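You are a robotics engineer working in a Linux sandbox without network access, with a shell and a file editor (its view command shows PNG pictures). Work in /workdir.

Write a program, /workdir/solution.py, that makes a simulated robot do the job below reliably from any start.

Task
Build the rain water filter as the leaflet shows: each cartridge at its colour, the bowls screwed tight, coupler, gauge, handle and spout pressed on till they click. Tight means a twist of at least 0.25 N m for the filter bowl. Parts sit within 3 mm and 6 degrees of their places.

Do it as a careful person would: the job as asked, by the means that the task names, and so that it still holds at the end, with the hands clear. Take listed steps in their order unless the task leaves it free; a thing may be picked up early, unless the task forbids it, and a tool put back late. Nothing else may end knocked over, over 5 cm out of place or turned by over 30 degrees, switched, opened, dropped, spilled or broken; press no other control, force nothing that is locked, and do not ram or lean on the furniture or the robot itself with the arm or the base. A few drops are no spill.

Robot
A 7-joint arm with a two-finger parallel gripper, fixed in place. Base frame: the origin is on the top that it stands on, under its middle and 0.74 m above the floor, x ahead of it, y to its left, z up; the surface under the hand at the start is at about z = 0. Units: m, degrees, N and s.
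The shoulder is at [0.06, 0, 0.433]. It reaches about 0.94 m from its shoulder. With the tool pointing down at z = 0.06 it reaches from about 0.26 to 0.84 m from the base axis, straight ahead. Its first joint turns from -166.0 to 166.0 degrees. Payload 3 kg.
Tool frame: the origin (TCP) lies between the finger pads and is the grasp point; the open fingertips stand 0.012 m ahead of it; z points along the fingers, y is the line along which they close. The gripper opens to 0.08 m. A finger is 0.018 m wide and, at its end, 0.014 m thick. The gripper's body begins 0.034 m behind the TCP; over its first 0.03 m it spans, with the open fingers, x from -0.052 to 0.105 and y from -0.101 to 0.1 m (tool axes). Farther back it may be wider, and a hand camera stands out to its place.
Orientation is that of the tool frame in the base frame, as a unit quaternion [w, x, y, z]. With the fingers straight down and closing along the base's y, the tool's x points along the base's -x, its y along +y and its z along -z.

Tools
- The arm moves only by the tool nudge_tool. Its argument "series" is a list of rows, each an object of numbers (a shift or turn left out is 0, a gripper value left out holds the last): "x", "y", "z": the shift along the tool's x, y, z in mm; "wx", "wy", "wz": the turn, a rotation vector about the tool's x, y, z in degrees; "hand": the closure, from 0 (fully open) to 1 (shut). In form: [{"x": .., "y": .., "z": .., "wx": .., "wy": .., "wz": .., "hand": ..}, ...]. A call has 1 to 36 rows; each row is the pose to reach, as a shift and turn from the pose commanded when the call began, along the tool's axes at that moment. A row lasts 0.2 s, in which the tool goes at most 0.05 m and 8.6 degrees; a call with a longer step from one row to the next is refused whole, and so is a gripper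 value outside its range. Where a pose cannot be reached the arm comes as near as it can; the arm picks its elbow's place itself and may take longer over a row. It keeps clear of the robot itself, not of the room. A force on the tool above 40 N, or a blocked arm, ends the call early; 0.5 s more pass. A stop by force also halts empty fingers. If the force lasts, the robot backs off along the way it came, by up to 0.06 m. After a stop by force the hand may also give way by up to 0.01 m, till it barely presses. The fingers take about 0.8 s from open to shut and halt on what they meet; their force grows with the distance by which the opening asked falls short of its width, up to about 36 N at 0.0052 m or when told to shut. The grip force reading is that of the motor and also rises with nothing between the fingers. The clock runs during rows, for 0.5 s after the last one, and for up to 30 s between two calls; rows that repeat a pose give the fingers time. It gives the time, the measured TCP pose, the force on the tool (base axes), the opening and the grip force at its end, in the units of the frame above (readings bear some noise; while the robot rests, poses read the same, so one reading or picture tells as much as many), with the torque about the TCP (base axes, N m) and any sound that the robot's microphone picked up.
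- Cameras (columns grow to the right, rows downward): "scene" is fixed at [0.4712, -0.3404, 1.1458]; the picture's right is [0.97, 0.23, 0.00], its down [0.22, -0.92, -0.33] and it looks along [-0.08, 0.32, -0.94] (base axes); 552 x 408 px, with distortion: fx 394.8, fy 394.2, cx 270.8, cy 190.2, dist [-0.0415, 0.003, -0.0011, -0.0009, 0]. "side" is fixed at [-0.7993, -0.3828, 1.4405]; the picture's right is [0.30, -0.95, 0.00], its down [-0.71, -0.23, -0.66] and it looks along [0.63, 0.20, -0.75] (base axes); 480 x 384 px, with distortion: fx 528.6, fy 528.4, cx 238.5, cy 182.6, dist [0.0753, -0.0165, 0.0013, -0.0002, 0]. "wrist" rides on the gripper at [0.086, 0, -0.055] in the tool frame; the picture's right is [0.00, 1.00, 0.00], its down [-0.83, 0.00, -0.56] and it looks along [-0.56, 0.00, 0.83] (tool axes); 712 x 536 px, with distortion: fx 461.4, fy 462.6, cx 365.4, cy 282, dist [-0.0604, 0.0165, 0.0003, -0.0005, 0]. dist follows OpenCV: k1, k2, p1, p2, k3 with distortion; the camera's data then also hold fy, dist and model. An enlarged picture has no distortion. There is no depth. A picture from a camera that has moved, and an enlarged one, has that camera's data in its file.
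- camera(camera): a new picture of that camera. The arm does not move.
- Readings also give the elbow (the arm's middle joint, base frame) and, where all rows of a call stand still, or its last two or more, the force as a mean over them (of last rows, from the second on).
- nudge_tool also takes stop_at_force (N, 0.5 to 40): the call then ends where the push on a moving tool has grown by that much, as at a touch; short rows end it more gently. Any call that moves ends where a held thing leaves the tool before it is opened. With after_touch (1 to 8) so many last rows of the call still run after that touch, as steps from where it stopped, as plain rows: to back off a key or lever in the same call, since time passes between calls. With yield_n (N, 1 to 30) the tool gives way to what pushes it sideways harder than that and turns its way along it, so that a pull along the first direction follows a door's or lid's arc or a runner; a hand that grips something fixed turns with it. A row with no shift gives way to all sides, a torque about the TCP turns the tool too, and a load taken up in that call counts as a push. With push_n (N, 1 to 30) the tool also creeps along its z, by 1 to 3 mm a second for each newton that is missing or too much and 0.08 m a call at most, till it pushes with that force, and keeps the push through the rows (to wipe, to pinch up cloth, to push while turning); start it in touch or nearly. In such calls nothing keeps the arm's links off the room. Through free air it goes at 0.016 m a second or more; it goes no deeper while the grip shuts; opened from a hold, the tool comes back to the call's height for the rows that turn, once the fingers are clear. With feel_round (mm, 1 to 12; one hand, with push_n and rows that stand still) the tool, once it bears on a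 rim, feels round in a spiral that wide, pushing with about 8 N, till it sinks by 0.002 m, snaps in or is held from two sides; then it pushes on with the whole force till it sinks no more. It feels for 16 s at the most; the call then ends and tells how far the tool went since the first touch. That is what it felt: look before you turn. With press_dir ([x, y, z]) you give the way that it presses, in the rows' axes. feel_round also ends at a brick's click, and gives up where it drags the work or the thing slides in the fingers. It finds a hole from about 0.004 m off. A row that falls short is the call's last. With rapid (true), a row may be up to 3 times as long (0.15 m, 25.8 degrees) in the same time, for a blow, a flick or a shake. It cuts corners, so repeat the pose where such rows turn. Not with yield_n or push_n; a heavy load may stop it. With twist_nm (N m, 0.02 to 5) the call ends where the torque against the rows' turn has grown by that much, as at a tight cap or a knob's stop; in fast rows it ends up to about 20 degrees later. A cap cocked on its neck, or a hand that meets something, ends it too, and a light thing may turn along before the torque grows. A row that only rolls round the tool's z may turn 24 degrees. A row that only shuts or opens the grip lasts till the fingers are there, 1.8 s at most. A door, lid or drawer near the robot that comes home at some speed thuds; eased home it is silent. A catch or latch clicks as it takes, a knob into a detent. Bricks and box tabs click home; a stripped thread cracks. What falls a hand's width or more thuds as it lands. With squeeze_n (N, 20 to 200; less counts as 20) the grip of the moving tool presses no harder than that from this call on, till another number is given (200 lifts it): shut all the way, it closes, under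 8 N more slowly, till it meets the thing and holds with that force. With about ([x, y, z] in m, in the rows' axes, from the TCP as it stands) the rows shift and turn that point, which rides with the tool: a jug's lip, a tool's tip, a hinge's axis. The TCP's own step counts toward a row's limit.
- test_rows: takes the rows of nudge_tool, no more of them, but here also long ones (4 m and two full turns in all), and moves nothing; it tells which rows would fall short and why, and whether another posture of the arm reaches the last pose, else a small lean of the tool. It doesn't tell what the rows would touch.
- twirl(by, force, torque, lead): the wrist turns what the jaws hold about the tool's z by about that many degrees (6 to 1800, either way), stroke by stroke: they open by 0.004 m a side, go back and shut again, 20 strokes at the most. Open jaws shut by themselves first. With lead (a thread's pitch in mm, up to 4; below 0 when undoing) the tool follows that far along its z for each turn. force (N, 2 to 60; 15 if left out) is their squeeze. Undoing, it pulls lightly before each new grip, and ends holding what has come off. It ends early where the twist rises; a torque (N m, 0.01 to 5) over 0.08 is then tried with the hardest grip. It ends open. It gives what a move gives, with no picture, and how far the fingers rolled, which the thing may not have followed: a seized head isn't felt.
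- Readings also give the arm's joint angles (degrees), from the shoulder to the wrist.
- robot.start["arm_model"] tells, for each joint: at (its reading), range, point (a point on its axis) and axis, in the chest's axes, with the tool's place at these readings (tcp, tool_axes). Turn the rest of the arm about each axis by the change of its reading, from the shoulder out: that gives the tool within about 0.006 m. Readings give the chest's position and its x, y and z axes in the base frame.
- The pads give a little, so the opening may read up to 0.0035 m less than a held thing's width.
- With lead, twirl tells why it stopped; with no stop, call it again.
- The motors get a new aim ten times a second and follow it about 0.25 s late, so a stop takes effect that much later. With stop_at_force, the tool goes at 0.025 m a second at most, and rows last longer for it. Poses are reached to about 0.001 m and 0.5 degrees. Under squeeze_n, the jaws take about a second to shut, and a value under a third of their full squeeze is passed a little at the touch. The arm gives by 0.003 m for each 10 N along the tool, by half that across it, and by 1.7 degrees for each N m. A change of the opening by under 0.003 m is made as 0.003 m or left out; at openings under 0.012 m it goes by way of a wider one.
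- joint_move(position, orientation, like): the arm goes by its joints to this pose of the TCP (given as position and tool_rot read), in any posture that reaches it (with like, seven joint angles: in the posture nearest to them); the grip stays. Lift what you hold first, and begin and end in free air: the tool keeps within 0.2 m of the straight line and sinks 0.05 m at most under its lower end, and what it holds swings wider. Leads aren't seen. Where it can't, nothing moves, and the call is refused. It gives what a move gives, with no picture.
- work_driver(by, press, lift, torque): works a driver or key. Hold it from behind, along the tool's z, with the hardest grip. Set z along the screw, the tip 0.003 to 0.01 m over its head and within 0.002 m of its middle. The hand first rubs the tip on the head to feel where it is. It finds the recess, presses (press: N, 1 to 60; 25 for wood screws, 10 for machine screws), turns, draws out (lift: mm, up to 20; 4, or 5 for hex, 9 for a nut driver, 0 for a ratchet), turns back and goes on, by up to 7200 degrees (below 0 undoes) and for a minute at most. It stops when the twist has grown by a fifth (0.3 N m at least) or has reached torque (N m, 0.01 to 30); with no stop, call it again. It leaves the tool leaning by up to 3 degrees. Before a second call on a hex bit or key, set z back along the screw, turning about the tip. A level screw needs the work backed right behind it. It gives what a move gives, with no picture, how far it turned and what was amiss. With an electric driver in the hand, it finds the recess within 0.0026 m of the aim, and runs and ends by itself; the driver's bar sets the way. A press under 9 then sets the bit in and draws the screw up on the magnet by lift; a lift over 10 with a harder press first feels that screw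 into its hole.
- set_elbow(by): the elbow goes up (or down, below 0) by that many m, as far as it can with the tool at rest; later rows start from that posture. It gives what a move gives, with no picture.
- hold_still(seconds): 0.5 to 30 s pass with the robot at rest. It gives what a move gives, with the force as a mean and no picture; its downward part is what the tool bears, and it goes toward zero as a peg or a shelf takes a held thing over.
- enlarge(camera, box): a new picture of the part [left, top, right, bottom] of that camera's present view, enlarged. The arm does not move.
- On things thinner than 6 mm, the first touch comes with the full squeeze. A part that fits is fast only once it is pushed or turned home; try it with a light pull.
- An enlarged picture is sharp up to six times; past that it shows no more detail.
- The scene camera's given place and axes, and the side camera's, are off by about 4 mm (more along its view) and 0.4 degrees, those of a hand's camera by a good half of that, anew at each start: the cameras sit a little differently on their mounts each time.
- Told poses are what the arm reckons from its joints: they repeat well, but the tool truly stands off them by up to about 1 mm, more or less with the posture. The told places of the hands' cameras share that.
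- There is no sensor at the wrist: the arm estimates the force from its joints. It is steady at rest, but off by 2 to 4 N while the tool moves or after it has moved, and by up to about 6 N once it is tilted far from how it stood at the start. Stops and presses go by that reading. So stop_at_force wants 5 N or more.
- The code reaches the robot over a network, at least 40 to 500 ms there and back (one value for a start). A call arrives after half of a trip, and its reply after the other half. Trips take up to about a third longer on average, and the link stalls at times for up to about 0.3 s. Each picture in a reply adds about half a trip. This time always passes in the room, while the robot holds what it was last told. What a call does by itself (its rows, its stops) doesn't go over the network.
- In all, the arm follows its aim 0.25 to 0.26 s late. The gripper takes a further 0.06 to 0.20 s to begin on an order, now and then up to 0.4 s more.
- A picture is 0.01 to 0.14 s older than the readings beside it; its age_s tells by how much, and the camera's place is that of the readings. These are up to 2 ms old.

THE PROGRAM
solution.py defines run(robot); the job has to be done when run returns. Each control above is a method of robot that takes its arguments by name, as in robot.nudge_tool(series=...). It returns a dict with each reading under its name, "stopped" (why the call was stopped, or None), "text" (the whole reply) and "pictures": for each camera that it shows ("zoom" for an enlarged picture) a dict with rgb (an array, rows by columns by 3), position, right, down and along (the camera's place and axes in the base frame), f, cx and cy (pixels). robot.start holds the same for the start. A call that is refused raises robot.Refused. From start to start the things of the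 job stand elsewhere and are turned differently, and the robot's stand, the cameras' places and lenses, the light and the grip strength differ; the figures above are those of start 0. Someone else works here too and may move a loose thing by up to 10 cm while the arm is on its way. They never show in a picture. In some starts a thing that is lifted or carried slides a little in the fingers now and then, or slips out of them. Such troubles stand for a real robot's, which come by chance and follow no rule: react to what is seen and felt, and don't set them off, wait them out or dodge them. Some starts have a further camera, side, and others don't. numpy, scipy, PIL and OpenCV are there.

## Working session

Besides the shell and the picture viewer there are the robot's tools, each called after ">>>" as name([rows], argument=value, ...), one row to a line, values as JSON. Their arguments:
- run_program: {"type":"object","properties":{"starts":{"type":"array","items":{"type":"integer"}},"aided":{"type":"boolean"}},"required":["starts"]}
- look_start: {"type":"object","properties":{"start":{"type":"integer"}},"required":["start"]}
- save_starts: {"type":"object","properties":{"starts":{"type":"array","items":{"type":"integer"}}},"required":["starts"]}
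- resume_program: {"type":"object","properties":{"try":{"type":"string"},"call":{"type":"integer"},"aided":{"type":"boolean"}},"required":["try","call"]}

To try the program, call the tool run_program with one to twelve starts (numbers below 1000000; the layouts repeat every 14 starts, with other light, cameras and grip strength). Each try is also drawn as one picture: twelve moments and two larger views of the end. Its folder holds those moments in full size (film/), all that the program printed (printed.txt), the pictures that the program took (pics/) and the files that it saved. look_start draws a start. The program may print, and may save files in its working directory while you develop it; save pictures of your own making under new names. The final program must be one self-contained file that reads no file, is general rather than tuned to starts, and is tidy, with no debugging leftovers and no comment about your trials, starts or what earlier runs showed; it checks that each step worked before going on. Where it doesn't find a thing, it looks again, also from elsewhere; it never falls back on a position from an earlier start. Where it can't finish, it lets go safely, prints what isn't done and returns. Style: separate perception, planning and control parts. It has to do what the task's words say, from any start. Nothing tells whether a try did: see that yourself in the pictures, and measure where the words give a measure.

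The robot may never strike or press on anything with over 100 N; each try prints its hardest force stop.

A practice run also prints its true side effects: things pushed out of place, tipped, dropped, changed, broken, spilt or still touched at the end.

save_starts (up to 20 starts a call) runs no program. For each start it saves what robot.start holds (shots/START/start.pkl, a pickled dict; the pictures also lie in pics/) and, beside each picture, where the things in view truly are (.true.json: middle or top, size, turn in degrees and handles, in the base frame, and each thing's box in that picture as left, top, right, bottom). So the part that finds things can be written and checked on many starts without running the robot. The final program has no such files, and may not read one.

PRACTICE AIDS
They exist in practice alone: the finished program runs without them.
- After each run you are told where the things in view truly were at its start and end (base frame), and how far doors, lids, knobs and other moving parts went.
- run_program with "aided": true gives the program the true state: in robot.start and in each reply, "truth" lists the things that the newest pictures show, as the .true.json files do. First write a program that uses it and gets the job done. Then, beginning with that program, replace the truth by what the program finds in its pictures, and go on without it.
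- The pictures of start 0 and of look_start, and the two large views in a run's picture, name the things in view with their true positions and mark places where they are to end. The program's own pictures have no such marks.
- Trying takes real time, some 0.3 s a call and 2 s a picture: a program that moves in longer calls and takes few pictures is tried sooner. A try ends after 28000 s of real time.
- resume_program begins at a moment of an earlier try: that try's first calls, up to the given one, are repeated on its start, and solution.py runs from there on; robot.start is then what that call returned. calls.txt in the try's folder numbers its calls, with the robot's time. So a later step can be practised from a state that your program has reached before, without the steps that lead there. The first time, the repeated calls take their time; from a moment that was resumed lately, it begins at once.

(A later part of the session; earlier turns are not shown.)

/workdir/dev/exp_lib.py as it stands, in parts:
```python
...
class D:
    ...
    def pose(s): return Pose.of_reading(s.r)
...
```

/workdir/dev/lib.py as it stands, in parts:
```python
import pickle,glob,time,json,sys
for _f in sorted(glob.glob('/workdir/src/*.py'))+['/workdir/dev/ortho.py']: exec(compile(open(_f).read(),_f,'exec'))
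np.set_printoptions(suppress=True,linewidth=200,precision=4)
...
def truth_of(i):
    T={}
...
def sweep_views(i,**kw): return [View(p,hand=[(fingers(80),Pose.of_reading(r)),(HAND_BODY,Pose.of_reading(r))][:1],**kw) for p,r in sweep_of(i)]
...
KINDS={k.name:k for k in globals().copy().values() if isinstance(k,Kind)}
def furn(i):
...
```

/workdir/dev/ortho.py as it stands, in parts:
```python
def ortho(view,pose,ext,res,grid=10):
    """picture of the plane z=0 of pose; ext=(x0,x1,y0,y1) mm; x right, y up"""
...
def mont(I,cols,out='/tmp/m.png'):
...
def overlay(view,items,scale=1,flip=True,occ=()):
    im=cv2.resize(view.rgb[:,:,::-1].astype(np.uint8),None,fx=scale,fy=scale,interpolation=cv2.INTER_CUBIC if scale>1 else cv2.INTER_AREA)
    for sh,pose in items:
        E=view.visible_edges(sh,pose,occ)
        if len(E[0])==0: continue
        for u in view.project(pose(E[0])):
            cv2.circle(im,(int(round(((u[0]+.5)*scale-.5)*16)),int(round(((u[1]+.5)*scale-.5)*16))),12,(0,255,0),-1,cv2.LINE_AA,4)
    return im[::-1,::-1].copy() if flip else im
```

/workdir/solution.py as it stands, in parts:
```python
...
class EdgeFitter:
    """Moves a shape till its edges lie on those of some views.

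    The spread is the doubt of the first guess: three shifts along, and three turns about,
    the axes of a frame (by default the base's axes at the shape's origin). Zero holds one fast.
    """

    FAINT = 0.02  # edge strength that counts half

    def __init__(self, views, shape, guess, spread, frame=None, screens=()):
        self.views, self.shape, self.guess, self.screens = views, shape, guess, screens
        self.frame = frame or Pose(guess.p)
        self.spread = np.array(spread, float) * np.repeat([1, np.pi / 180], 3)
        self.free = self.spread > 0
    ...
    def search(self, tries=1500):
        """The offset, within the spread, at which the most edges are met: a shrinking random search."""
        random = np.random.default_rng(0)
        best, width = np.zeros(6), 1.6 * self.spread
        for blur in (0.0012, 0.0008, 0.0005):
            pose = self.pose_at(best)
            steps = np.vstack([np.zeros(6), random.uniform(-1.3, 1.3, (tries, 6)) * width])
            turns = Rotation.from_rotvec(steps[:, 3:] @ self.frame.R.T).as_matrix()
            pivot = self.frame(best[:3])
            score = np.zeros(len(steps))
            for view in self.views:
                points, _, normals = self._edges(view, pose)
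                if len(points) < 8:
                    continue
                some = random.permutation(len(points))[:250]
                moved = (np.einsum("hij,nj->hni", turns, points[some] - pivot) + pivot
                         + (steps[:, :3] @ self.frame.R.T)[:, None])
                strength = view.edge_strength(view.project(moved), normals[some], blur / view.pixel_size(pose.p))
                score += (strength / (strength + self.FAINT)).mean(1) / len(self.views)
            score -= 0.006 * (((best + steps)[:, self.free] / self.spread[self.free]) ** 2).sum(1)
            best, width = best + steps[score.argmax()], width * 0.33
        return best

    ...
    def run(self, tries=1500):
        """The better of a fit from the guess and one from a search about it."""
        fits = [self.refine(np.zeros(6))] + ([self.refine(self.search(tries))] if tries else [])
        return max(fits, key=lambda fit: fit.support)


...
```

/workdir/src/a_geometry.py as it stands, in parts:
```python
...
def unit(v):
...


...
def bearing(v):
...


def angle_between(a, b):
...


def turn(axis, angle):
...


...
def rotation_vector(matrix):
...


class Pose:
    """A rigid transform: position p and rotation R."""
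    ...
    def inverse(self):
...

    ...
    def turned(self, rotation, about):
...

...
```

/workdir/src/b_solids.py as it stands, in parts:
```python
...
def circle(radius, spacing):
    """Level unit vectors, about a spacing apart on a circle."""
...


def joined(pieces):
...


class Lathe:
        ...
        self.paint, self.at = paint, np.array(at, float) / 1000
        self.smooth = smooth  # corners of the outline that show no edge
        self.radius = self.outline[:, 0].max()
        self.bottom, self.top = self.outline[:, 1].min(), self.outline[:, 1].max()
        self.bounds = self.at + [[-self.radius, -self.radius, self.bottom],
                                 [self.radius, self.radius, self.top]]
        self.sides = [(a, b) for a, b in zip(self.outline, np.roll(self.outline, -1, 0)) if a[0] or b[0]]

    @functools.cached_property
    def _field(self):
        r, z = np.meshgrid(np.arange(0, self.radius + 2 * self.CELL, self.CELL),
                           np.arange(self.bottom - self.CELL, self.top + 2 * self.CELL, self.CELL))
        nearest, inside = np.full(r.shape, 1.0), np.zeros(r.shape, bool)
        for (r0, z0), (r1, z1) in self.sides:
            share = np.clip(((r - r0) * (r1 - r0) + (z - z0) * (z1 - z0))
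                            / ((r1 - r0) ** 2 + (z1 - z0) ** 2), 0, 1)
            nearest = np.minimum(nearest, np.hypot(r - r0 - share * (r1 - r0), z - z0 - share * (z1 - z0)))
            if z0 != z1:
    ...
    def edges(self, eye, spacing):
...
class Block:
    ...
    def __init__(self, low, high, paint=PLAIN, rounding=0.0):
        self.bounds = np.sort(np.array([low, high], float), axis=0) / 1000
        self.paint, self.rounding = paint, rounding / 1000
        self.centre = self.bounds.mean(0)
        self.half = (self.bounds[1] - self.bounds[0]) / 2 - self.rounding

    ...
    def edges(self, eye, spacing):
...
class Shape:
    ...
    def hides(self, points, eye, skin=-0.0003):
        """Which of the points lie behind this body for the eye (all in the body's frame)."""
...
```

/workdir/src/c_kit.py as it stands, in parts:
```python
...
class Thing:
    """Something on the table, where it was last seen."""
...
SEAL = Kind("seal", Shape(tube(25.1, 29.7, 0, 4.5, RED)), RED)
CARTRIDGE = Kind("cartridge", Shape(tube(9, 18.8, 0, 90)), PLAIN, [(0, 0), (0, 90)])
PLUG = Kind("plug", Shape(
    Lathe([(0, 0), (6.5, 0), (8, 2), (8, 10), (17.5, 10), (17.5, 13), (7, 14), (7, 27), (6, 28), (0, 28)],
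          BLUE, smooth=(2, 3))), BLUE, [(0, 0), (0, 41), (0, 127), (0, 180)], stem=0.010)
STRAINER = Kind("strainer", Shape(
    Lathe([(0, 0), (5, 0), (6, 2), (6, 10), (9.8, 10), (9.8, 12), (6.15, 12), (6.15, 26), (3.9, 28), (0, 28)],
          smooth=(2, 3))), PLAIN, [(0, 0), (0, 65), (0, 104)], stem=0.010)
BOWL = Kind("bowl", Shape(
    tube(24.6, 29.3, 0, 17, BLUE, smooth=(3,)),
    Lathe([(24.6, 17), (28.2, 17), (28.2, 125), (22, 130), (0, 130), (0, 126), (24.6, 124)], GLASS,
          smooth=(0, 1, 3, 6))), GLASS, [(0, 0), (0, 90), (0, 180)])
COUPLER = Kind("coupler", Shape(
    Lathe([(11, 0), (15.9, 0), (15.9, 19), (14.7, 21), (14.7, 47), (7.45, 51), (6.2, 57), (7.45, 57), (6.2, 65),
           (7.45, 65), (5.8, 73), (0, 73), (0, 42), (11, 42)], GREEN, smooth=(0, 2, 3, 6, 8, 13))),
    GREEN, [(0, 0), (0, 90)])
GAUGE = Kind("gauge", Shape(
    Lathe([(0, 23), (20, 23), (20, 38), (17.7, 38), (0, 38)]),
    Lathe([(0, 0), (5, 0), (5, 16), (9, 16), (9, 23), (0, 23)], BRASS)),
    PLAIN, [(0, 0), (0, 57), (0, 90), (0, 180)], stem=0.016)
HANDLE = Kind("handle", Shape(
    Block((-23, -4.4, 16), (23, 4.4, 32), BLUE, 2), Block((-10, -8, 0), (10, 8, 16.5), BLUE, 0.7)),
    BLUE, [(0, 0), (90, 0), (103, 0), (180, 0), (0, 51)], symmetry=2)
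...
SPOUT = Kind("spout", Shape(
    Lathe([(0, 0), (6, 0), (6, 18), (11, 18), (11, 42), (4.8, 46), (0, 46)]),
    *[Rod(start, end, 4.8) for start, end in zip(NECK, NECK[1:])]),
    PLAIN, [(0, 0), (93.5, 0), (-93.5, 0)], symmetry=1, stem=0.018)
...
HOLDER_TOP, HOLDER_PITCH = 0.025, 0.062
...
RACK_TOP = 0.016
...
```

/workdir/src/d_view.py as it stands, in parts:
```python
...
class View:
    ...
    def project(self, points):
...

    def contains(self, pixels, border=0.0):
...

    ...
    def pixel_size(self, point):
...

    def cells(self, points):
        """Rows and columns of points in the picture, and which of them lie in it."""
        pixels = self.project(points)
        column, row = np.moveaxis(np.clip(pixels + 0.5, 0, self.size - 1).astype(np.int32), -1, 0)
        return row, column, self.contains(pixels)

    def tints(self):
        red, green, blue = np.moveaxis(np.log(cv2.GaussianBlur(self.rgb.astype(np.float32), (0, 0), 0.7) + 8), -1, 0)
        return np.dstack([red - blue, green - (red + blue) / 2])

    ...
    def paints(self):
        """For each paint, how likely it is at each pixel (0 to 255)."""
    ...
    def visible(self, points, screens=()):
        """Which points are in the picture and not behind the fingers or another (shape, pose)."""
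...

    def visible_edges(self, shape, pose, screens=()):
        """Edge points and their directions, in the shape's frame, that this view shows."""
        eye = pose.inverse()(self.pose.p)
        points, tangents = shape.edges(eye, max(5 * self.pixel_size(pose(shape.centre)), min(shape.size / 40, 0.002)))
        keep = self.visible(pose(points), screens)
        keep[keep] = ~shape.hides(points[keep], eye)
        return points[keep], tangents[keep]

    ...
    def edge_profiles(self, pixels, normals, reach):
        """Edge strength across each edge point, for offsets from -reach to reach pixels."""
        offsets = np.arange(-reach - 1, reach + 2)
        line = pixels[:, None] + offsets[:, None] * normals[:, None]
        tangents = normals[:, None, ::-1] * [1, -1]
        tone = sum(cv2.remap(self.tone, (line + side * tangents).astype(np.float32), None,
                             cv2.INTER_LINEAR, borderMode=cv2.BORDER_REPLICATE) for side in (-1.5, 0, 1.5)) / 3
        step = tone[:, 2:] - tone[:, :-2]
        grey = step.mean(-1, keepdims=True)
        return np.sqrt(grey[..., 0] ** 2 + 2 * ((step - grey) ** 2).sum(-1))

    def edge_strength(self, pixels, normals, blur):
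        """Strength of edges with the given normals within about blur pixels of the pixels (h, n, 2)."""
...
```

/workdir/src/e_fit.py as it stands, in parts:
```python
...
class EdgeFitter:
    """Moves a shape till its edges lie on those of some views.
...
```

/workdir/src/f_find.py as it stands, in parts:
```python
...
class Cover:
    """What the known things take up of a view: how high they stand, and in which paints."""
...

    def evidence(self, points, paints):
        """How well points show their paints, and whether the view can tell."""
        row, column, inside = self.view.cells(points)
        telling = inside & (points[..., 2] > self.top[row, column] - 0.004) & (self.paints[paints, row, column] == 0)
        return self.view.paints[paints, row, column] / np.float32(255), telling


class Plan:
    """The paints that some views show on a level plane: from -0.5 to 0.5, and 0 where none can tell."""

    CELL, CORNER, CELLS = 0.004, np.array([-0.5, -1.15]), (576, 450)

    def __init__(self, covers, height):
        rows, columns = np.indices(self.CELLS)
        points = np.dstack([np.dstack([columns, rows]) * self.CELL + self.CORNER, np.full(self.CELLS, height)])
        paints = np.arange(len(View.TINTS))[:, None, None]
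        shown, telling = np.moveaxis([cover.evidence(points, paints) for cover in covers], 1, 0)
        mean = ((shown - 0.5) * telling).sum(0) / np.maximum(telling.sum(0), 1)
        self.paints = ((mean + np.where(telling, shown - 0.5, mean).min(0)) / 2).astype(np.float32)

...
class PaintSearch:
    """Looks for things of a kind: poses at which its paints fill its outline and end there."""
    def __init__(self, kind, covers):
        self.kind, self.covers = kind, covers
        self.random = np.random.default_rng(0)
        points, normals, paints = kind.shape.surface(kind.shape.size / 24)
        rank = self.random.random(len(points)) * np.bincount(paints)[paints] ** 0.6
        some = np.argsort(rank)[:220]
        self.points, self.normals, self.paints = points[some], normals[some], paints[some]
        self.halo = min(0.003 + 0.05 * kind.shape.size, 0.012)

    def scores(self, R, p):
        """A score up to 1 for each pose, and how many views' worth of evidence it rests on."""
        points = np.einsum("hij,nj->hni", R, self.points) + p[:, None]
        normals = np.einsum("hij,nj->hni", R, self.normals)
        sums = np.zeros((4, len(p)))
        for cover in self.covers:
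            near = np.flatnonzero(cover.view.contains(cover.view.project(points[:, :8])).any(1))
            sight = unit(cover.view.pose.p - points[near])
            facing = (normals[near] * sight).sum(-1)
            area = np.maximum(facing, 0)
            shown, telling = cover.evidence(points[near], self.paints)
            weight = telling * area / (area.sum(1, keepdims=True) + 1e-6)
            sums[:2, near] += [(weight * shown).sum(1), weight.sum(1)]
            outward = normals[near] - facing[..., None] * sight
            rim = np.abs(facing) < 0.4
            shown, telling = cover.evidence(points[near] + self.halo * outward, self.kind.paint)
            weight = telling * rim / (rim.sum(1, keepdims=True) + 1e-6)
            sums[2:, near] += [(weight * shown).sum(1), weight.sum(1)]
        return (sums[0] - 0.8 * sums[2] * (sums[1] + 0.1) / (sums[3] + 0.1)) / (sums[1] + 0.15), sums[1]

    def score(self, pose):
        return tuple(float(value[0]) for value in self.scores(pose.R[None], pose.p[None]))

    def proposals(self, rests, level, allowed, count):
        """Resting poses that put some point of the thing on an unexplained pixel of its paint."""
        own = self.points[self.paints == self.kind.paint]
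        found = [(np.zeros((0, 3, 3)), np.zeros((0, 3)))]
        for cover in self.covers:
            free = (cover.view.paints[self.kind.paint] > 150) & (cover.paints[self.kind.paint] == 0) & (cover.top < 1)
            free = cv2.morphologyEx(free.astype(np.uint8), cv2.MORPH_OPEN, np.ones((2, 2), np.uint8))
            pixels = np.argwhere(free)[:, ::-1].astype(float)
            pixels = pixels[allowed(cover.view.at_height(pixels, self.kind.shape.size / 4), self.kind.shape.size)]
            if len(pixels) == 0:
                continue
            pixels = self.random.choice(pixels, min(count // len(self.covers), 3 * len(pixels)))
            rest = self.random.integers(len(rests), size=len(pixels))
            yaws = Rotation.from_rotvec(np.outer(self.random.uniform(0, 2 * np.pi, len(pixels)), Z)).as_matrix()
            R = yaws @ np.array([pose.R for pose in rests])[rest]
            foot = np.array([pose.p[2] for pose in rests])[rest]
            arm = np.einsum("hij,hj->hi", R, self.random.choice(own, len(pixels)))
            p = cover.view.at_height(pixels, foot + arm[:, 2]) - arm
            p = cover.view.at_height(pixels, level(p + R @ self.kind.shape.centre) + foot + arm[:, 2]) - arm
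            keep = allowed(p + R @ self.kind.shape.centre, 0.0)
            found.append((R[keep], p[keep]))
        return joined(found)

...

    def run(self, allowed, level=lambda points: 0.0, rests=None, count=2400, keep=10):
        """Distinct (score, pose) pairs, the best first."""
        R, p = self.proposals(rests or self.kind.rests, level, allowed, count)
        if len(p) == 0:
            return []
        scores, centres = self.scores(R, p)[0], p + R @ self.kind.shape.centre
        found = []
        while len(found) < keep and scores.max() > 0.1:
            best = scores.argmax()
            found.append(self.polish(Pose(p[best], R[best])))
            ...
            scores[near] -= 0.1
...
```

```bash
cd /workdir; python3 - <<'E'
s=open('src/f_find.py').read()
s=s.replace('''    def run(self, allowed, level=lambda points: 0.0, rests=None, count=2400, keep=10):
        """Distinct (score, pose) pairs, the best first."""
        R, p = self.proposals(rests or self.kind.rests, level, allowed, count)
''','''    def run(self, allowed, level, seeds=(), count=2400, keep=8):
        """Distinct (score, pose) pairs, the best first. The seeds are poses that are likely anyway."""
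        R, p = joined([self.proposals(self.kind.rests, level, allowed, count),
                       *[(pose.R[None], pose.p[None]) for pose in seeds]])
''')
open('src/f_find.py','w').write(s)
E
cat > /tmp/t3.py <<'E'
exec(open('/workdir/dev/lib.py').read())
NAMES={'seal':'bowl seal','cartridge':'cartridge','plug':'plug','strainer':'strainer','bowl':'filter bowl','coupler':'coupler','gauge':'gauge','handle':'handle','spout':'spout'}
COUNT={BOWL:3,SEAL:3,COUPLER:1,GAUGE:1,HANDLE:1,PLUG:3,SPOUT:1,CARTRIDGE:3,STRAINER:1}
for i in map(int,sys.argv[1:]):
    V,tab,T=furn(i); TR=truth_of(i); H=T[2].pose; Rk=T[3].pose
    def level(p):
        a=np.abs(H.inverse()(p)); b=np.abs(Rk.inverse()(p))
        return np.where((a[:,:2]<.094).all(1),HOLDER_TOP,np.where((b[:,:2]<[.14,.03]).all(1),RACK_TOP,0.))
    def allowed(p,slack): return (np.hypot(p[:,0]-.06,p[:,1])<.95+slack)
    for k,n in COUNT.items():
        t=time.time()
        seeds=[H@Pose([.062*a,.062*b,HOLDER_TOP-k.stem],turn(Z,y)) for a in(-1,0,1) for b in (-1,0,1) for y in range(0,1 if k.round else 360,15)]
        S=PaintSearch(k,[Cover(v,T,tab) for v in V]); F=S.run(allowed,level,seeds,keep=4+3*n); t1=time.time()
        tr=[x for x in TR if x['name'].endswith(NAMES[k.name])]; s=''; got=0
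        for sc,p in F:
            c=p(k.shape.centre)
            if any(np.linalg.norm(x.centre-c)<.6*k.shape.size for x in T if x.kind is k): continue
            f=EdgeFitter(V,k.shape,p,[.002,.002,0.001,0,0,4],Pose(c)).run(0)
            c=f.pose(k.shape.centre); d=min(tr,key=lambda x:np.linalg.norm(x['centre']-c)) if tr else None
            e=np.linalg.norm(d['centre']-c)*1000 if d else -1
            s+=' %s%.2f/%.2f(%s)'%('' if got<n else '~',sc,f.support,'%.0f,%d'%(e,angle_between(p.axis,Z)-d['tilt']) if 0<=e<30 else 'X' if d else '?')
            if got<n: T.append(Thing(k,f.pose))
            got+=1
            if got>n+1: break
        print(i,k.name,s,'%.1f+%.1f'%(t1-t,time.time()-t1))
E
python3 /tmp/t3.py 0 2 6 9 2>&1
```

```text
0 bowl  0.58/0.46(6,0) 0.55/0.49(8,0) 0.23/0.46(4,0) ~0.15/0.16(X) 0.8+0.1
0 seal  0.82/0.59(6,0) 0.81/0.61(6,0) 0.61/0.54(4,0) ~0.25/0.24(X) ~0.23/0.27(X) 1.0+0.1
0 coupler  0.48/0.22(26,89) ~0.42/0.27(X) 0.7+0.1
0 gauge  0.42/0.44(16,57) ~0.37/0.25(X) ~0.37/0.18(X) 0.9+0.1
0 handle  0.56/0.30(X) ~0.54/0.30(X) ~0.52/0.30(X) 0.9+0.1
0 plug  0.57/0.35(2,127) 0.56/0.31(4,127) 0.37/0.35(X) 0.8+0.1
0 spout  0.47/0.23(?) ~0.47/0.11(?) ~0.43/0.19(?) 0.9+0.1
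0 cartridge  0.47/0.28(X) 0.47/0.22(X) 0.46/0.25(X) ~0.45/0.52(5,0) ~0.45/0.48(3,0) 1.1+0.1
0 strainer  0.61/0.26(X) ~0.52/0.16(X) ~0.51/0.39(3,65) 0.9+0.1
2 bowl  0.60/0.48(4,0) 0.51/0.45(2,0) 0.50/0.57(4,0) ~0.27/0.21(X) ~0.25/0.15(X) 0.9+0.1
2 seal  0.86/0.62(5,0) 0.81/0.50(5,0) 0.74/0.52(5,0) ~0.28/0.19(X) ~0.23/0.30(X) 1.2+0.1
2 coupler  0.48/0.41(4,0) ~0.39/0.29(X) 0.6+0.1
2 gauge  0.55/0.22(X) ~0.47/0.22(X) ~0.46/0.51(4,0) 0.7+0.1
2 handle  0.57/0.37(X) ~0.54/0.26(X) ~0.53/0.32(X) 0.7+0.1
2 plug  0.54/0.34(4,127) 0.53/0.28(11,40) 0.39/0.26(X) 0.8+0.1
2 spout  0.58/0.14(?) ~0.54/0.19(?) ~0.52/0.14(?) 0.7+0.1
2 cartridge  0.57/0.20(X) 0.54/0.31(X) 0.52/0.47(5,0) ~0.51/0.34(X) ~0.49/0.20(X) 0.9+0.1
2 strainer  0.63/0.32(X) ~0.58/0.26(X) ~0.53/0.20(X) 0.7+0.1
6 bowl  0.48/0.54(1,0) 0.40/0.18(21,0) 0.40/0.42(14,0) ~0.38/0.25(X) ~0.29/0.29(29,0) 0.7+0.1
6 seal  0.87/0.73(4,0) 0.87/0.72(5,0) 0.84/0.68(4,0) ~0.26/0.28(X) ~0.24/0.25(X) 0.9+0.1
6 coupler  0.53/0.22(17,89) ~0.50/0.18(28,89) 0.5+0.1
6 gauge  0.52/0.54(2,0) ~0.42/0.21(X) ~0.41/0.32(X) 0.8+0.1
6 handle  0.63/0.29(X) ~0.60/0.33(X) ~0.59/0.30(X) 0.8+0.1
6 plug  0.53/0.39(4,40) 0.51/0.30(5,127) 0.50/0.31(8,40) ~0.44/0.27(X) ~0.37/0.29(X) 0.9+0.1
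6 spout  0.52/0.19(?) ~0.44/0.21(?) ~0.41/0.22(?) 0.8+0.1
6 cartridge  0.54/0.77(3,0) 0.51/0.72(4,0) 0.41/0.64(3,0) ~0.29/0.26(X) ~0.23/0.12(X) 1.1+0.1
6 strainer  0.60/0.51(2,0) ~0.52/0.34(X) ~0.49/0.19(X) 0.6+0.1
9 bowl  0.58/0.62(3,0) 0.50/0.38(7,0) 0.49/0.60(6,0) ~0.23/0.13(X) ~0.20/0.21(X) 0.9+0.1
9 seal  0.90/0.76(5,0) 0.89/0.70(4,0) 0.89/0.67(4,0) ~0.30/0.29(X) ~0.28/0.29(X) 1.1+0.1
9 coupler  0.53/0.58(5,0) ~0.36/0.23(X) 0.6+0.1
9 gauge  0.60/0.30(X) ~0.52/0.56(4,0) ~0.51/0.40(18,57) 0.8+0.1
9 handle  0.61/0.31(X) ~0.59/0.37(X) ~0.53/0.35(X) 0.7+0.1
9 plug  0.59/0.38(7,86) 0.58/0.42(3,127) 0.43/0.70(4,0) ~0.42/0.33(X) ~0.37/0.27(X) 0.8+0.1
9 spout  0.43/0.24(?) ~0.42/0.44(?) ~0.42/0.20(?) 0.9+0.1
9 cartridge  0.57/0.27(X) 0.54/0.72(5,0) 0.41/0.64(4,0) ~0.41/0.25(X) ~0.40/0.25(X) 1.1+0.1
9 strainer  0.56/0.59(4,0) ~0.52/0.41(X) ~0.47/0.39(X) 0.8+0.1
```

```bash
cd /workdir; cat > src/e_fit.py <<'E'
class Fit:
    """A fitted pose and the share of its edges that the pictures bear out."""

    def __init__(self, pose, support):
        self.pose, self.support = pose, support


class Sighting:
    """How far the edges in a view lie from those of a shape at some pose (metres, at the shape)."""

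    FAINT = 0.02  # edge strength that counts half

    def __init__(self, view, shape, pose, screens, window):
        self.points, pixels, normals = view.outline(shape, pose, screens)
        scale = view.pixel_size(pose(shape.centre))
        sigma = max(window / scale, 0.8)
        reach = int(2.5 * sigma) + 2
        profile = view.edge_profiles(pixels, normals, reach)
        middle = profile[:, 1:-1]
        peak = (middle >= profile[:, :-2]) & (middle > profile[:, 2:])
        merit = peak * middle / (middle + 3 * self.FAINT) * np.exp(-0.5 * (np.arange(1 - reach, reach) / sigma) ** 2)
        rows, pick = np.arange(len(pixels)), merit.argmax(1) + 1
        before, top, after = (profile[rows, pick + k] for k in (-1, 0, 1))
        fraction = np.clip(0.5 * (after - before) / np.maximum(2 * top - before - after, 1e-6), -0.5, 0.5)
        self.miss, self.sigma = (pick - reach + fraction) * scale, sigma * scale
        self.strength = (merit.max(1) > 0) * top ** 2 / (top ** 2 + self.FAINT ** 2)
        self.slope = np.column_stack([((view.project(self.points + 1e-4 * way) - pixels) * normals).sum(1)
                                      for way in np.eye(3)]) * scale / 1e-4

    def jacobian(self, frame):
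        """How the edges move for shifts along, and turns about, the axes of a frame."""
        return np.hstack([self.slope @ frame.R, np.cross(self.points - frame.p, self.slope) @ frame.R])

    def trust(self, moved):
        return self.strength * np.exp(-0.5 * ((self.miss - moved) / self.sigma) ** 2)


def doubt(shifts, turns):
    """Six spreads, from those of three shifts and of three turns in degrees. Zero holds one fast."""
    return np.concatenate([np.broadcast_to(shifts, 3), np.radians(np.broadcast_to(turns, 3))]) + 1e-9


def best_step(sightings, jacobians, offset, spread):
    """The robust least-squares step that meets the edges, for an offset that has a known spread."""
    step = np.zeros(len(offset))
    for _ in range(4):
        information, pull = np.eye(len(offset)), -offset / spread
        for sighting, jacobian in zip(sightings, jacobians):
            weight = sighting.trust(jacobian @ step) * min(1.0, 60 / max(len(jacobian), 1)) / (0.6 * sighting.sigma) ** 2
            scaled = jacobian * spread
            information += scaled.T @ (scaled * weight[:, None])
            pull += scaled.T @ (sighting.miss * weight)
        step = np.linalg.solve(information, pull) * spread
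    return step


def moved(pose, frame, offset):
    """A pose after three shifts along, and three turns (radians) about, the axes of a frame."""
    return pose.turned(Rotation.from_rotvec(frame.R @ offset[3:]).as_matrix(), frame.p).shifted(frame.R @ offset[:3])


class EdgeFitter:
    """Moves a shape till its edges lie on those of some views.

    The spread is the doubt of the first guess, in a frame: by default the base's axes at the shape's middle.
    The screens are (shape, pose) pairs that may hide it.
    """

    def __init__(self, views, shape, guess, spread, frame=None, screens=()):
        self.shape, self.guess, self.spread, self.screens = shape, guess, spread, screens
        self.frame = frame or Pose(guess(shape.centre))
        self.views = [view for view in views if view.contains(view.project(guess(shape.corners))).any()
                      or view.contains(view.project(guess(shape.centre)))]

    def search(self, tries):
        """The offset, within the spread, at which the most edges are met: a shrinking random search."""
        random = np.random.default_rng(0)
        best, width = np.zeros(6), 1.6 * self.spread
        for blur in (0.0012, 0.0008, 0.0005):
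            pose = moved(self.guess, self.frame, best)
            offsets = np.vstack([np.zeros(6), random.uniform(-1.3, 1.3, (tries, 6)) * width])
            turns = Rotation.from_rotvec(offsets[:, 3:] @ self.frame.R.T).as_matrix()
            pivot = self.frame(best[:3])
            score = -0.006 * (((best + offsets) / self.spread) ** 2)[:, self.spread > 1e-8].sum(1)
            for view in self.views:
                points, _, normals = view.outline(self.shape, pose, self.screens)
                if len(points) < 8:
                    continue
                some = random.permutation(len(points))[:250]
                shifted = (points[some] - pivot) @ turns.transpose(0, 2, 1) + self.frame(best[:3] + offsets[:, None, :3])
                strength = view.edge_strength(view.project(shifted), normals[some], blur / view.pixel_size(pose.p))
                score += (strength / (strength + Sighting.FAINT)).mean(1) / len(self.views)
            best, width = best + offsets[score.argmax()], width * 0.33
        return best

    def refine(self, offset, windows=(0.0008, 0.0005, 0.0003, 0.0002)):
        for window in windows:
            pose = moved(self.guess, self.frame, offset)
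            sightings = [Sighting(view, self.shape, pose, self.screens, window) for view in self.views]
            count = sum(len(sighting.miss) for sighting in sightings)
            if count < 12:
                return Fit(pose, 0.0)
            jacobians = [sighting.jacobian(Pose(self.frame(offset[:3]), self.frame.R)) for sighting in sightings]
            step = best_step(sightings, jacobians, offset, self.spread)
            offset = offset + step
        met = sum(sighting.trust(jacobian @ step).sum() for sighting, jacobian in zip(sightings, jacobians))
        return Fit(moved(self.guess, self.frame, offset), met / count)

    def run(self, tries=1500):
        """The better of a fit from the guess and one from a search about it."""
        fits = [self.refine(np.zeros(6))] + ([self.refine(self.search(tries))] if tries else [])
        return max(fits, key=lambda fit: fit.support)


def fit_mount(views, things):
    """Corrects the views' common mount together with some things that stand level, and returns it."""
    spread = np.concatenate([doubt(0.002, 0.2)] + [doubt((0.005, 0.005, 0.0003), (0, 0, 2))] * len(things))
    offset, guesses = np.zeros(len(spread)), [thing.pose for thing in things]
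    for window in (0.004, 0.003, 0.002, 0.0015, 0.001, 0.0007, 0.0005, 0.0003):
        sightings, jacobians = [], []
        for view, (index, thing) in itertools.product(views, enumerate(things, 1)):
            screens = [(other.kind.shape, other.pose) for other in things if other is not thing]
            sightings.append(Sighting(view, thing.kind.shape, thing.pose, screens, window))
            jacobians.append(np.zeros((len(sightings[-1].miss), len(spread))))
            jacobians[-1][:, :6] = -sightings[-1].jacobian(view.pose)
            jacobians[-1][:, 6 * index:6 * index + 6] = sightings[-1].jacobian(Pose(thing.pose.p))
        offset += best_step(sightings, jacobians, offset, spread)
        mount = moved(Pose(), Pose(), offset[:6])
        for view in views:
            view.pose = view.told @ mount
        for thing, guess, own in zip(things, guesses, offset[6:].reshape(-1, 6)):
            thing.pose = moved(guess, Pose(guess.p), own)
    return mount


E
python3 - <<'E'
s=open('/workdir/src/d_view.py').read()
old=s[s.index('    def visible_edges'):s.index('    @functools.cached_property\n    def tone')]
new='''    def outline(self, shape, pose, screens=()):
        """The edge points of a shape that this view shows, their pixels, and their normals in the picture."""
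        eye, scale = pose.inverse()(self.pose.p), self.pixel_size(pose(shape.centre))
        points, tangents = shape.edges(eye, max(5 * scale, min(shape.size / 40, 0.002)))
        keep = self.visible(pose(points), screens)
        keep[keep] = ~shape.hides(points[keep], eye)
        points, tangents = pose(points[keep]), tangents[keep] @ pose.R.T
        pixels = self.project(points)
        along = self.project(points + scale * tangents) - pixels
        keep = np.linalg.norm(along, axis=1) > 0.15
        return points[keep], pixels[keep], unit(along[keep])[:, ::-1] * [1, -1]

'''
s=s.replace(old,new)
s=s.replace('''        offsets = np.arange(-reach - 1, reach + 2)
''','''        if len(pixels) == 0:
            return np.zeros((0, 2 * reach + 1))
        offsets = np.arange(-reach - 1, reach + 2)
''')
open('/workdir/src/d_view.py','w').write(s)
s=open('/workdir/src/b_solids.py').read()
s=s.replace('''        self.centre = self.bounds.mean(0)
        self.size =''','''        self.centre, self.corners = self.bounds.mean(0), np.array(list(itertools.product(*self.bounds.T)))
        self.size =''')
open('/workdir/src/b_solids.py','w').write(s)
s=open('/workdir/dev/ortho.py').read()
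s=s.replace('''        E=view.visible_edges(sh,pose,occ)
        if len(E[0])==0: continue
        for u in view.project(pose(E[0])):''','''        for u in view.outline(sh,pose,occ)[1]:''')
open('/workdir/dev/ortho.py','w').write(s)
E
cat > /tmp/t2.py <<'E'
exec(open('/workdir/dev/lib.py').read())
out={}
for i in range(13):
    V,tab,T=furn(i); t=time.time()
    m=fit_mount(V,T[1:]); t1=time.time()-t
    print(i,m.p*1000,rotation_vector(m.R).round(2),T[1].pose.p,'%.2f'%bearing(T[1].pose.R[:,0]),[round(float(EdgeFitter(V,t.kind.shape,t.pose,doubt(0,0)).run(0).support),2) for t in T[1:]],'%.1f'%t1)
    out[i]=(V[0].cast,tab,[(t.kind.name,t.pose.p,t.pose.R) for t in T],(m.p,m.R))
pickle.dump(out,open('/tmp/furn2.pkl','wb'))
E
python3 /tmp/t2.py
cat >> dev/lib.py <<'E'
def furn2(i):
    cast,tab,T,m=pickle.load(open('/tmp/furn2.pkl','rb'))[i]
    return sweep_views(i,cast=cast,mount=Pose(*m)),tab,[Thing(KINDS[n],Pose(p,R)) for n,p,R in T]
E
sed -i 's/furn(i)/furn2(i)/; s/\[.002,.002,0.001,0,0,4\],Pose(c)/doubt((.002,.002,.001),(0,0,4))/' /tmp/t3.py; python3 /tmp/t3.py 0 2
```

```text
0 [-0.1268  2.2921  1.8686] [-0.18 -0.23  0.14] [ 0.378   0.0745 -0.0009] 45.13 [0.64, 0.62, 0.73, 0.77] 0.7
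1 [ 0.9079  1.9733 10.235 ] [ 0.15 -0.03 -0.16] [ 0.2136  0.3193 -0.0006] 90.19 [0.56, 0.62, 0.68, 0.83] 0.7
2 [0.0671 1.8957 0.1468] [-0.01  0.32 -0.08] [ 0.2137  0.1201 -0.0008] 89.83 [0.61, 0.65, 0.68, 0.77] 0.7
3 [-0.855   4.6118  4.3277] [-0.21  0.35 -0.05] [ 0.2136  0.1192 -0.0006] 89.87 [0.65, 0.67, 0.72, 0.82] 0.7
4 [-2.2047  0.3512  7.5752] [-0.19  0.11  0.13] [ 0.3765  0.0748 -0.0013] 45.11 [0.67, 0.72, 0.69, 0.79] 0.7
5 [-2.269   4.9506  2.729 ] [0.23 0.38 0.06] [ 0.3753  0.074  -0.0009] 45.03 [0.56, 0.7, 0.7, 0.78] 0.7
6 [-2.7031 -0.0198  1.9191] [-0.18  0.23  0.18] [ 0.377   0.0745 -0.001 ] 44.89 [0.61, 0.68, 0.74, 0.77] 0.7
7 [-0.9574  1.9781  5.5097] [-0.36  0.33 -0.08] [ 0.2148  0.1203 -0.0008] 90.13 [0.65, 0.67, 0.72, 0.74] 0.7
8 [-0.5355  2.4436  4.1677] [-0.15  0.02  0.03] [ 0.3765  0.0732 -0.0008] 44.97 [0.51, 0.56, 0.66, 0.77] 0.7
9 [-1.3013  4.8853  2.7176] [0.07 0.01 0.05] [ 0.2145  0.1189 -0.0009] 89.99 [0.66, 0.72, 0.7, 0.75] 0.7
10 [-1.6526  3.0753  1.9347] [-0.    0.23  0.09] [ 0.4671 -0.2125 -0.0008] 0.33 [0.55, 0.64, 0.76, 0.84] 0.7
11 [0.5385 1.9578 2.3375] [-0.01 -0.18 -0.06] [ 0.4466  0.1455 -0.001 ] 45.36 [0.64, 0.67, 0.74, 0.82] 0.7
12 [-2.0182  2.6556  7.4549] [-0.1   0.12  0.09] [ 0.3776  0.0744 -0.0008] 45.01 [0.66, 0.72, 0.73, 0.78] 0.7
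0 bowl  0.57/0.62(2,0) 0.55/0.62(3,0) 0.30/0.16(X) ~0.27/0.70(1,0) 0.7+0.1
0 seal  0.91/0.77(1,0) 0.91/0.79(2,0) 0.89/0.79(3,0) ~0.27/0.29(X) ~0.25/0.36(X) 0.9+0.1
0 coupler  0.53/0.68(2,0) ~0.48/0.22(27,89) 0.6+0.0
0 gauge  0.50/0.61(1,0) ~0.49/0.34(X) ~0.49/0.39(X) 0.8+0.0
0 handle  0.64/0.30(X) ~0.61/0.41(X) ~0.58/0.29(X) 0.8+0.1
0 plug  0.60/0.44(6,127) 0.58/0.28(5,127) 0.41/0.39(X) 0.8+0.0
0 spout  0.48/0.28(?) ~0.47/0.15(?) ~0.41/0.53(?) 0.8+0.1
0 cartridge  0.53/0.84(2,0) 0.50/0.79(2,0) 0.48/0.29(X) ~0.42/0.20(X) ~0.39/0.23(X) 1.0+0.1
0 strainer  0.55/0.67(3,0) ~0.52/0.29(X) ~0.49/0.29(X) 0.7+0.0
2 bowl  0.61/0.60(2,0) 0.54/0.58(4,0) 0.49/0.38(6,0) ~0.21/0.18(X) ~0.18/0.18(X) 0.8+0.1
2 seal  0.94/0.73(2,0) 0.89/0.75(3,0) 0.89/0.69(2,0) ~0.29/0.30(X) ~0.29/0.30(X) 1.1+0.1
2 coupler  0.52/0.66(4,0) ~0.36/0.24(X) 0.6+0.0
2 gauge  0.57/0.21(X) ~0.52/0.57(4,0) ~0.46/0.20(X) 0.6+0.0
2 handle  0.61/0.32(X) ~0.60/0.30(X) ~0.54/0.32(X) 0.7+0.1
2 plug  0.55/0.37(5,127) 0.52/0.42(1,40) 0.36/0.37(21,127) ~0.35/0.21(X) ~0.33/0.18(X) 0.6+0.1
2 spout  0.65/0.17(?) ~0.62/0.13(?) ~0.61/0.13(?) 0.7+0.1
2 cartridge  0.58/0.81(3,0) 0.56/0.30(X) 0.52/0.28(X) ~0.48/0.19(X) ~0.47/0.22(X) 0.9+0.0
2 strainer  0.64/0.41(X) ~0.61/0.28(X) ~0.61/0.28(X) 0.6+0.0
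```

```bash
cd /workdir; python3 - <<'E'
s=open('src/f_find.py').read()
old=s[s.index('    def evidence('):s.index('class Plan:')]
new='''    def evidence(self, pixels, heights, paints):
        """How well points at some pixels and heights show their paints, and whether the view can tell."""
        row, column, inside = self.view.cells(pixels)
        telling = inside & (heights > self.top[row, column] - 0.004) & (self.paints[paints, row, column] == 0)
        return self.view.paints[paints, row, column] / np.float32(255), telling


'''
s=s.replace(old,new)
s=s.replace("cover.evidence(points, paints) for cover in covers","cover.evidence(cover.view.project(points), height, paints) for cover in covers")
old=s[s.index('    def scores('):s.index('    def score(')]
new='''    def scores(self, R, p):
        """A score up to 1 for each pose, and how many views' worth of evidence it rests on."""
        points = self.points @ R.transpose(0, 2, 1) + p[:, None]
        normals = self.normals @ R.transpose(0, 2, 1)
        outward = circle(1.0, 0.35)[:, :2]
        sums = np.zeros((4, len(p)))
        for cover in self.covers:
            view = cover.view
            near = np.flatnonzero(view.contains(view.project(points[:, :8])).any(1))
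            pixels, heights, sight = view.project(points[near]), points[near, :, 2], view.pose.p - p[near]
            area = np.maximum(np.einsum("hni,hi->hn", normals[near], sight), 0) + 1e-9
            shown, telling = cover.evidence(pixels, heights, self.paints)
            weight = telling * area / area.sum(1, keepdims=True)
            sums[:2, near] += [(weight * shown).sum(1), weight.sum(1)]
            rim = np.arange(len(near))[:, None], (pixels @ outward.T).argmax(1)
            halo = 1.5 + self.halo * view.focal[0] / np.linalg.norm(sight, axis=1)
            shown, telling = cover.evidence(pixels[rim] + halo[:, None, None] * outward, heights[rim], self.kind.paint)
            sums[2:, near] += [(telling * shown).mean(1), telling.mean(1)]
        return (sums[0] - sums[2] * (sums[1] + 0.1) / (sums[3] + 0.1)) / (sums[1] + 0.15), sums[1]

'''
s=s.replace(old,new)
s=s.replace("self.halo = min(0.003 + 0.05 * kind.shape.size, 0.012)","self.halo = 0.001 + 0.03 * kind.shape.size")
open('src/f_find.py','w').write(s)
s=open('src/d_view.py').read()
old=s[s.index('    def cells('):s.index('    def tints(')]
new='''    def cells(self, pixels):
        """Rows and columns of pixels, and which of them lie in the picture."""
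        column, row = np.moveaxis(np.clip(pixels + 0.5, 0, self.size - 1).astype(np.int32), -1, 0)
        return row, column, self.contains(pixels)

'''
s=s.replace(old,new)
open('src/d_view.py','w').write(s)
E
cat > /tmp/t3.py <<'E'
exec(open('/workdir/dev/lib.py').read())
NAMES={'seal':'bowl seal','cartridge':'cartridge','plug':'plug','strainer':'strainer','bowl':'filter bowl','coupler':'coupler','gauge':'gauge','handle':'handle','spout':'spout'}
COUNT={BOWL:3,SEAL:3,COUPLER:1,PLUG:3,CARTRIDGE:3,GAUGE:1,HANDLE:1,SPOUT:1,STRAINER:1}
for i in map(int,sys.argv[1:]):
    V,tab,T=furn2(i); TR=truth_of(i); H=T[2].pose; Rk=T[3].pose
    def level(p):
        a=np.abs(H.inverse()(p)); b=np.abs(Rk.inverse()(p))
        return np.where((a[:,:2]<.094).all(1),HOLDER_TOP,np.where((b[:,:2]<[.14,.03]).all(1),RACK_TOP,0.))
    def allowed(p,slack): return (np.hypot(p[:,0]-.06,p[:,1])<.95+slack)
    t=time.time(); s=''
    for k,n in COUNT.items():
        seeds=[H@Pose([.062*a,.062*b,HOLDER_TOP-k.stem],turn(Z,y)) for a in(-1,0,1) for b in (-1,0,1) for y in range(0,1 if k.round else 360,15)]
        S=PaintSearch(k,[Cover(v,T,tab) for v in V]); F=S.run(allowed,level,seeds,keep=8+3*n); t1=time.time()
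        tr=[x for x in TR if x['name'].endswith(NAMES[k.name])]; got=0
        G=[(sc,EdgeFitter(V,k.shape,p,doubt((.002,.002,.001),(0,0,4))).run(200)) for sc,p in F]
        G.sort(key=lambda g:-g[1].support-.5*g[0]); s+=' | '+k.name[:3]
        for sc,f in G:
            p=f.pose; c=p(k.shape.centre)
            if any(np.linalg.norm(x.centre-c)<.6*k.shape.size for x in T if x.kind is k): continue
            d=min(tr,key=lambda x:np.linalg.norm(x['centre']-c)) if tr else None
            e=np.linalg.norm(d['centre']-c)*1000 if d else -1; dt=angle_between(p.axis,Z)-d['tilt'] if d else 0
            if k is SPOUT: e=np.linalg.norm(np.abs(H.inverse()(p.p))-[.062,.062,.007])*1000; dt=angle_between(p.axis,Z)
            s+=' %s%.0f/%.0f%s'%('' if got<n else '~',sc*100,f.support*100,'' if got>=n and e>7 else '' if e<7 and abs(dt)<5 else '(%.0f,%d)'%(e,dt) if 0<=e<30 else '(X)')
            if got<n: T.append(Thing(k,f.pose))
            got+=1
            if got>n: break
    print(i,s,'%.1f'%(time.time()-t))
E
(python3 /tmp/t3.py 0 1 2 3 4 5 6 > /tmp/a.txt & python3 /tmp/t3.py 7 8 9 10 11 12 > /tmp/b.txt; wait; cat /tmp/a.txt /tmp/b.txt) 2>&1
```

```text
0  | bow 77/61 43/70 61/37 ~43/26 | sea 89/79 91/77 90/78 ~26/34 | cou 90/67 | plu 90/80(6,180) 95/73(6,180) 90/74(5,180) ~47/34 | car 82/84 76/79 58/32(X) ~48/35 | gau 67/60 ~34/35 | han 57/76 | spo 48/53 ~39/28 | str 65/65 ~50/44 9.3
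1  | bow 76/54 70/50 35/50(9,180) ~31/26 | sea 91/68 91/67 88/62 ~26/29 | cou 88/62 ~26/21 | plu 89/75(6,180) 89/63(6,180) 90/44(7,127) ~46/28 | car 85/80 75/67 66/62 ~67/33 | gau 74/54 ~29/35 | han 58/68 ~15/35 | spo 49/52 ~45/14 | str 76/65 ~53/39 10.4
2  | bow 77/65 72/58 72/55 ~16/26 | sea 93/73 89/75 89/69 ~25/33 | cou 88/65 | plu 89/74(7,180) 84/71 72/43(9,180) ~45/40 | car 89/80 78/77 54/69 ~58/34 | gau 72/57 ~58/25 | han 55/61 | spo 45/48 ~55/22 | str 55/67 ~60/27 9.0
3  | bow 79/63 77/59 32/71 ~16/23 | sea 87/77 92/74 89/74 ~25/30 | cou 90/69 | plu 86/81(5,180) 89/77(7,180) 89/72(6,180) ~46/32 | car 91/83 77/84 63/66 ~62/35 | gau 75/58 ~61/24 | han 56/71 | spo 46/51 ~63/26 | str 71/68 ~75/32 9.0
4  | bow 69/62 76/57 46/72 ~43/29 | sea 90/80 86/79 87/73 ~23/33 | cou 90/71 | plu 92/77(6,180) 91/73(6,180) 89/73 ~38/34 | car 86/87 75/85 70/72 ~48/31 | gau 69/60 ~34/48 | han 54/79 | spo 50/55 ~61/20 | str 64/72 ~45/64 10.0
5  | bow 64/59 38/69 59/56 ~16/22 | sea 89/78 87/77 91/70 ~24/32 | cou 89/65 | plu 85/76 88/73(6,180) 84/39(3,127) ~40/29 | car 91/77 76/79 62/65 ~59/30 | gau 76/57 ~29/32 | han 52/73 | spo 54/51 ~60/25 | str 67/56 ~51/43 9.7
6  | bow 68/54 68/52 51/48(8,0) ~22/20 | sea 87/76 88/72 84/73 ~24/35 | cou 89/67 | plu 89/71 88/69(6,180) 89/66(5,180) ~44/31 | car 88/85 76/78 61/68 ~68/27 | gau 77/55 ~30/40 | han 47/68 ~26/34 | spo 46/56 ~43/24 | str 76/60 ~51/42 8.9
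7  | bow 76/64 69/59 42/72 ~12/27 | sea 93/77 92/77 89/74 ~30/34 | cou 89/66 | plu 89/80(4,180) 87/76 88/69(5,180) ~50/30 | car 90/82 63/69 66/28(X) ~51/31 | gau 73/58 ~73/20 | han 57/68 | spo 52/45 ~69/28 | str 74/61 ~64/34 9.2
8  | bow 79/57 74/55 72/55 ~36/16 | sea 89/66 90/65 91/62 ~27/27 | cou 89/55 ~65/17 | plu 95/66(6,180) 93/65(5,180) 93/64(6,180) ~43/32 | car 88/75 75/71 72/63 ~46/33 | gau 77/51 ~45/36 | han 53/64 | spo 59/49 ~37/24 | str 61/51 ~65/36 9.9
9  | bow 77/66 69/66 69/59 ~44/27 | sea 91/79 92/78 92/78 ~30/34 | cou 91/71 | plu 88/76(5,180) 84/74 80/76 ~43/37 | car 87/85 78/82 56/72 ~52/33 | gau 70/59 ~28/41 | han 55/74 | spo 51/48(20,0) ~24/29 | str 65/69 ~53/40 10.4
10  | bow 62/61 69/54(9,0) 54/51(X) ~55/28 | sea 89/75 88/76 88/74 ~29/28 | cou 89/65 | plu 87/77(6,180) 86/77(6,180) 92/60(5,85) ~43/26 | car 91/84 77/75 60/31(X) ~62/28 | gau 73/54 ~61/39 | han 52/82 ~35/26 | spo 44/40(19,0) ~55/29 | str 68/63 ~63/50 8.8
11  | bow 74/64 74/58 71/59 ~27/11 | sea 91/78 88/79 91/75 ~31/34 | cou 90/71 | plu 86/78 92/71(6,180) 84/74 ~45/32 | car 90/84 80/81 54/64 ~64/35 | gau 67/58 ~40/41 | han 55/74 | spo 45/51 ~54/23 | str 59/69 ~52/42 10.1
12  | bow 74/62 76/61 73/58 ~44/27 | sea 89/81 91/76 91/74 ~31/34 | cou 91/68 | plu 91/76(4,180) 88/74(5,180) 93/69 ~50/28 | car 91/86 81/81 45/67 ~64/27 | gau 71/60 ~39/35 | han 58/81 | spo 47/53 ~22/25 | str 65/70 ~43/46 9.4
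```

```bash
cd /workdir; cat >> dev/lib.py <<'E'
def crops(V,p,half=.08,size=260,items=(),n=3):
    out=[]
    for v in sorted(V,key=lambda v:np.linalg.norm(v.project(p)-v.size/2)):
        u=v.project(p)
        if not v.contains(u) or not v.visible(p[None])[0]: continue
        h=half/v.pixel_size(p); sc=size/2/h; im=overlay(v,items,sc,False)
        out.append(cv2.getRectSubPix(im,(size,size),tuple((u*sc).astype(float)))[::-1,::-1])
    return out[:n]
E
cat > /tmp/t2.py <<'E'
exec(open('/workdir/dev/lib.py').read())
I=[]
for i in (9,10):
    V,tab,T=furn2(i); I+=(crops(V,T[2].pose([.04,.04,.05]),.12,400)+[np.zeros((400,400,3),np.uint8)]*2)[:2]
V,tab,T=furn2(10); I+=crops(V,np.array([.85,-.28,.04]),.15,400,n=2)
V,tab,T=furn2(0); I+=crops(V,np.array([.751,.2,.04]),.08,400,n=2)
mont(I,4)
E
python3 /tmp/t2.py
```

```text
(no output)
```

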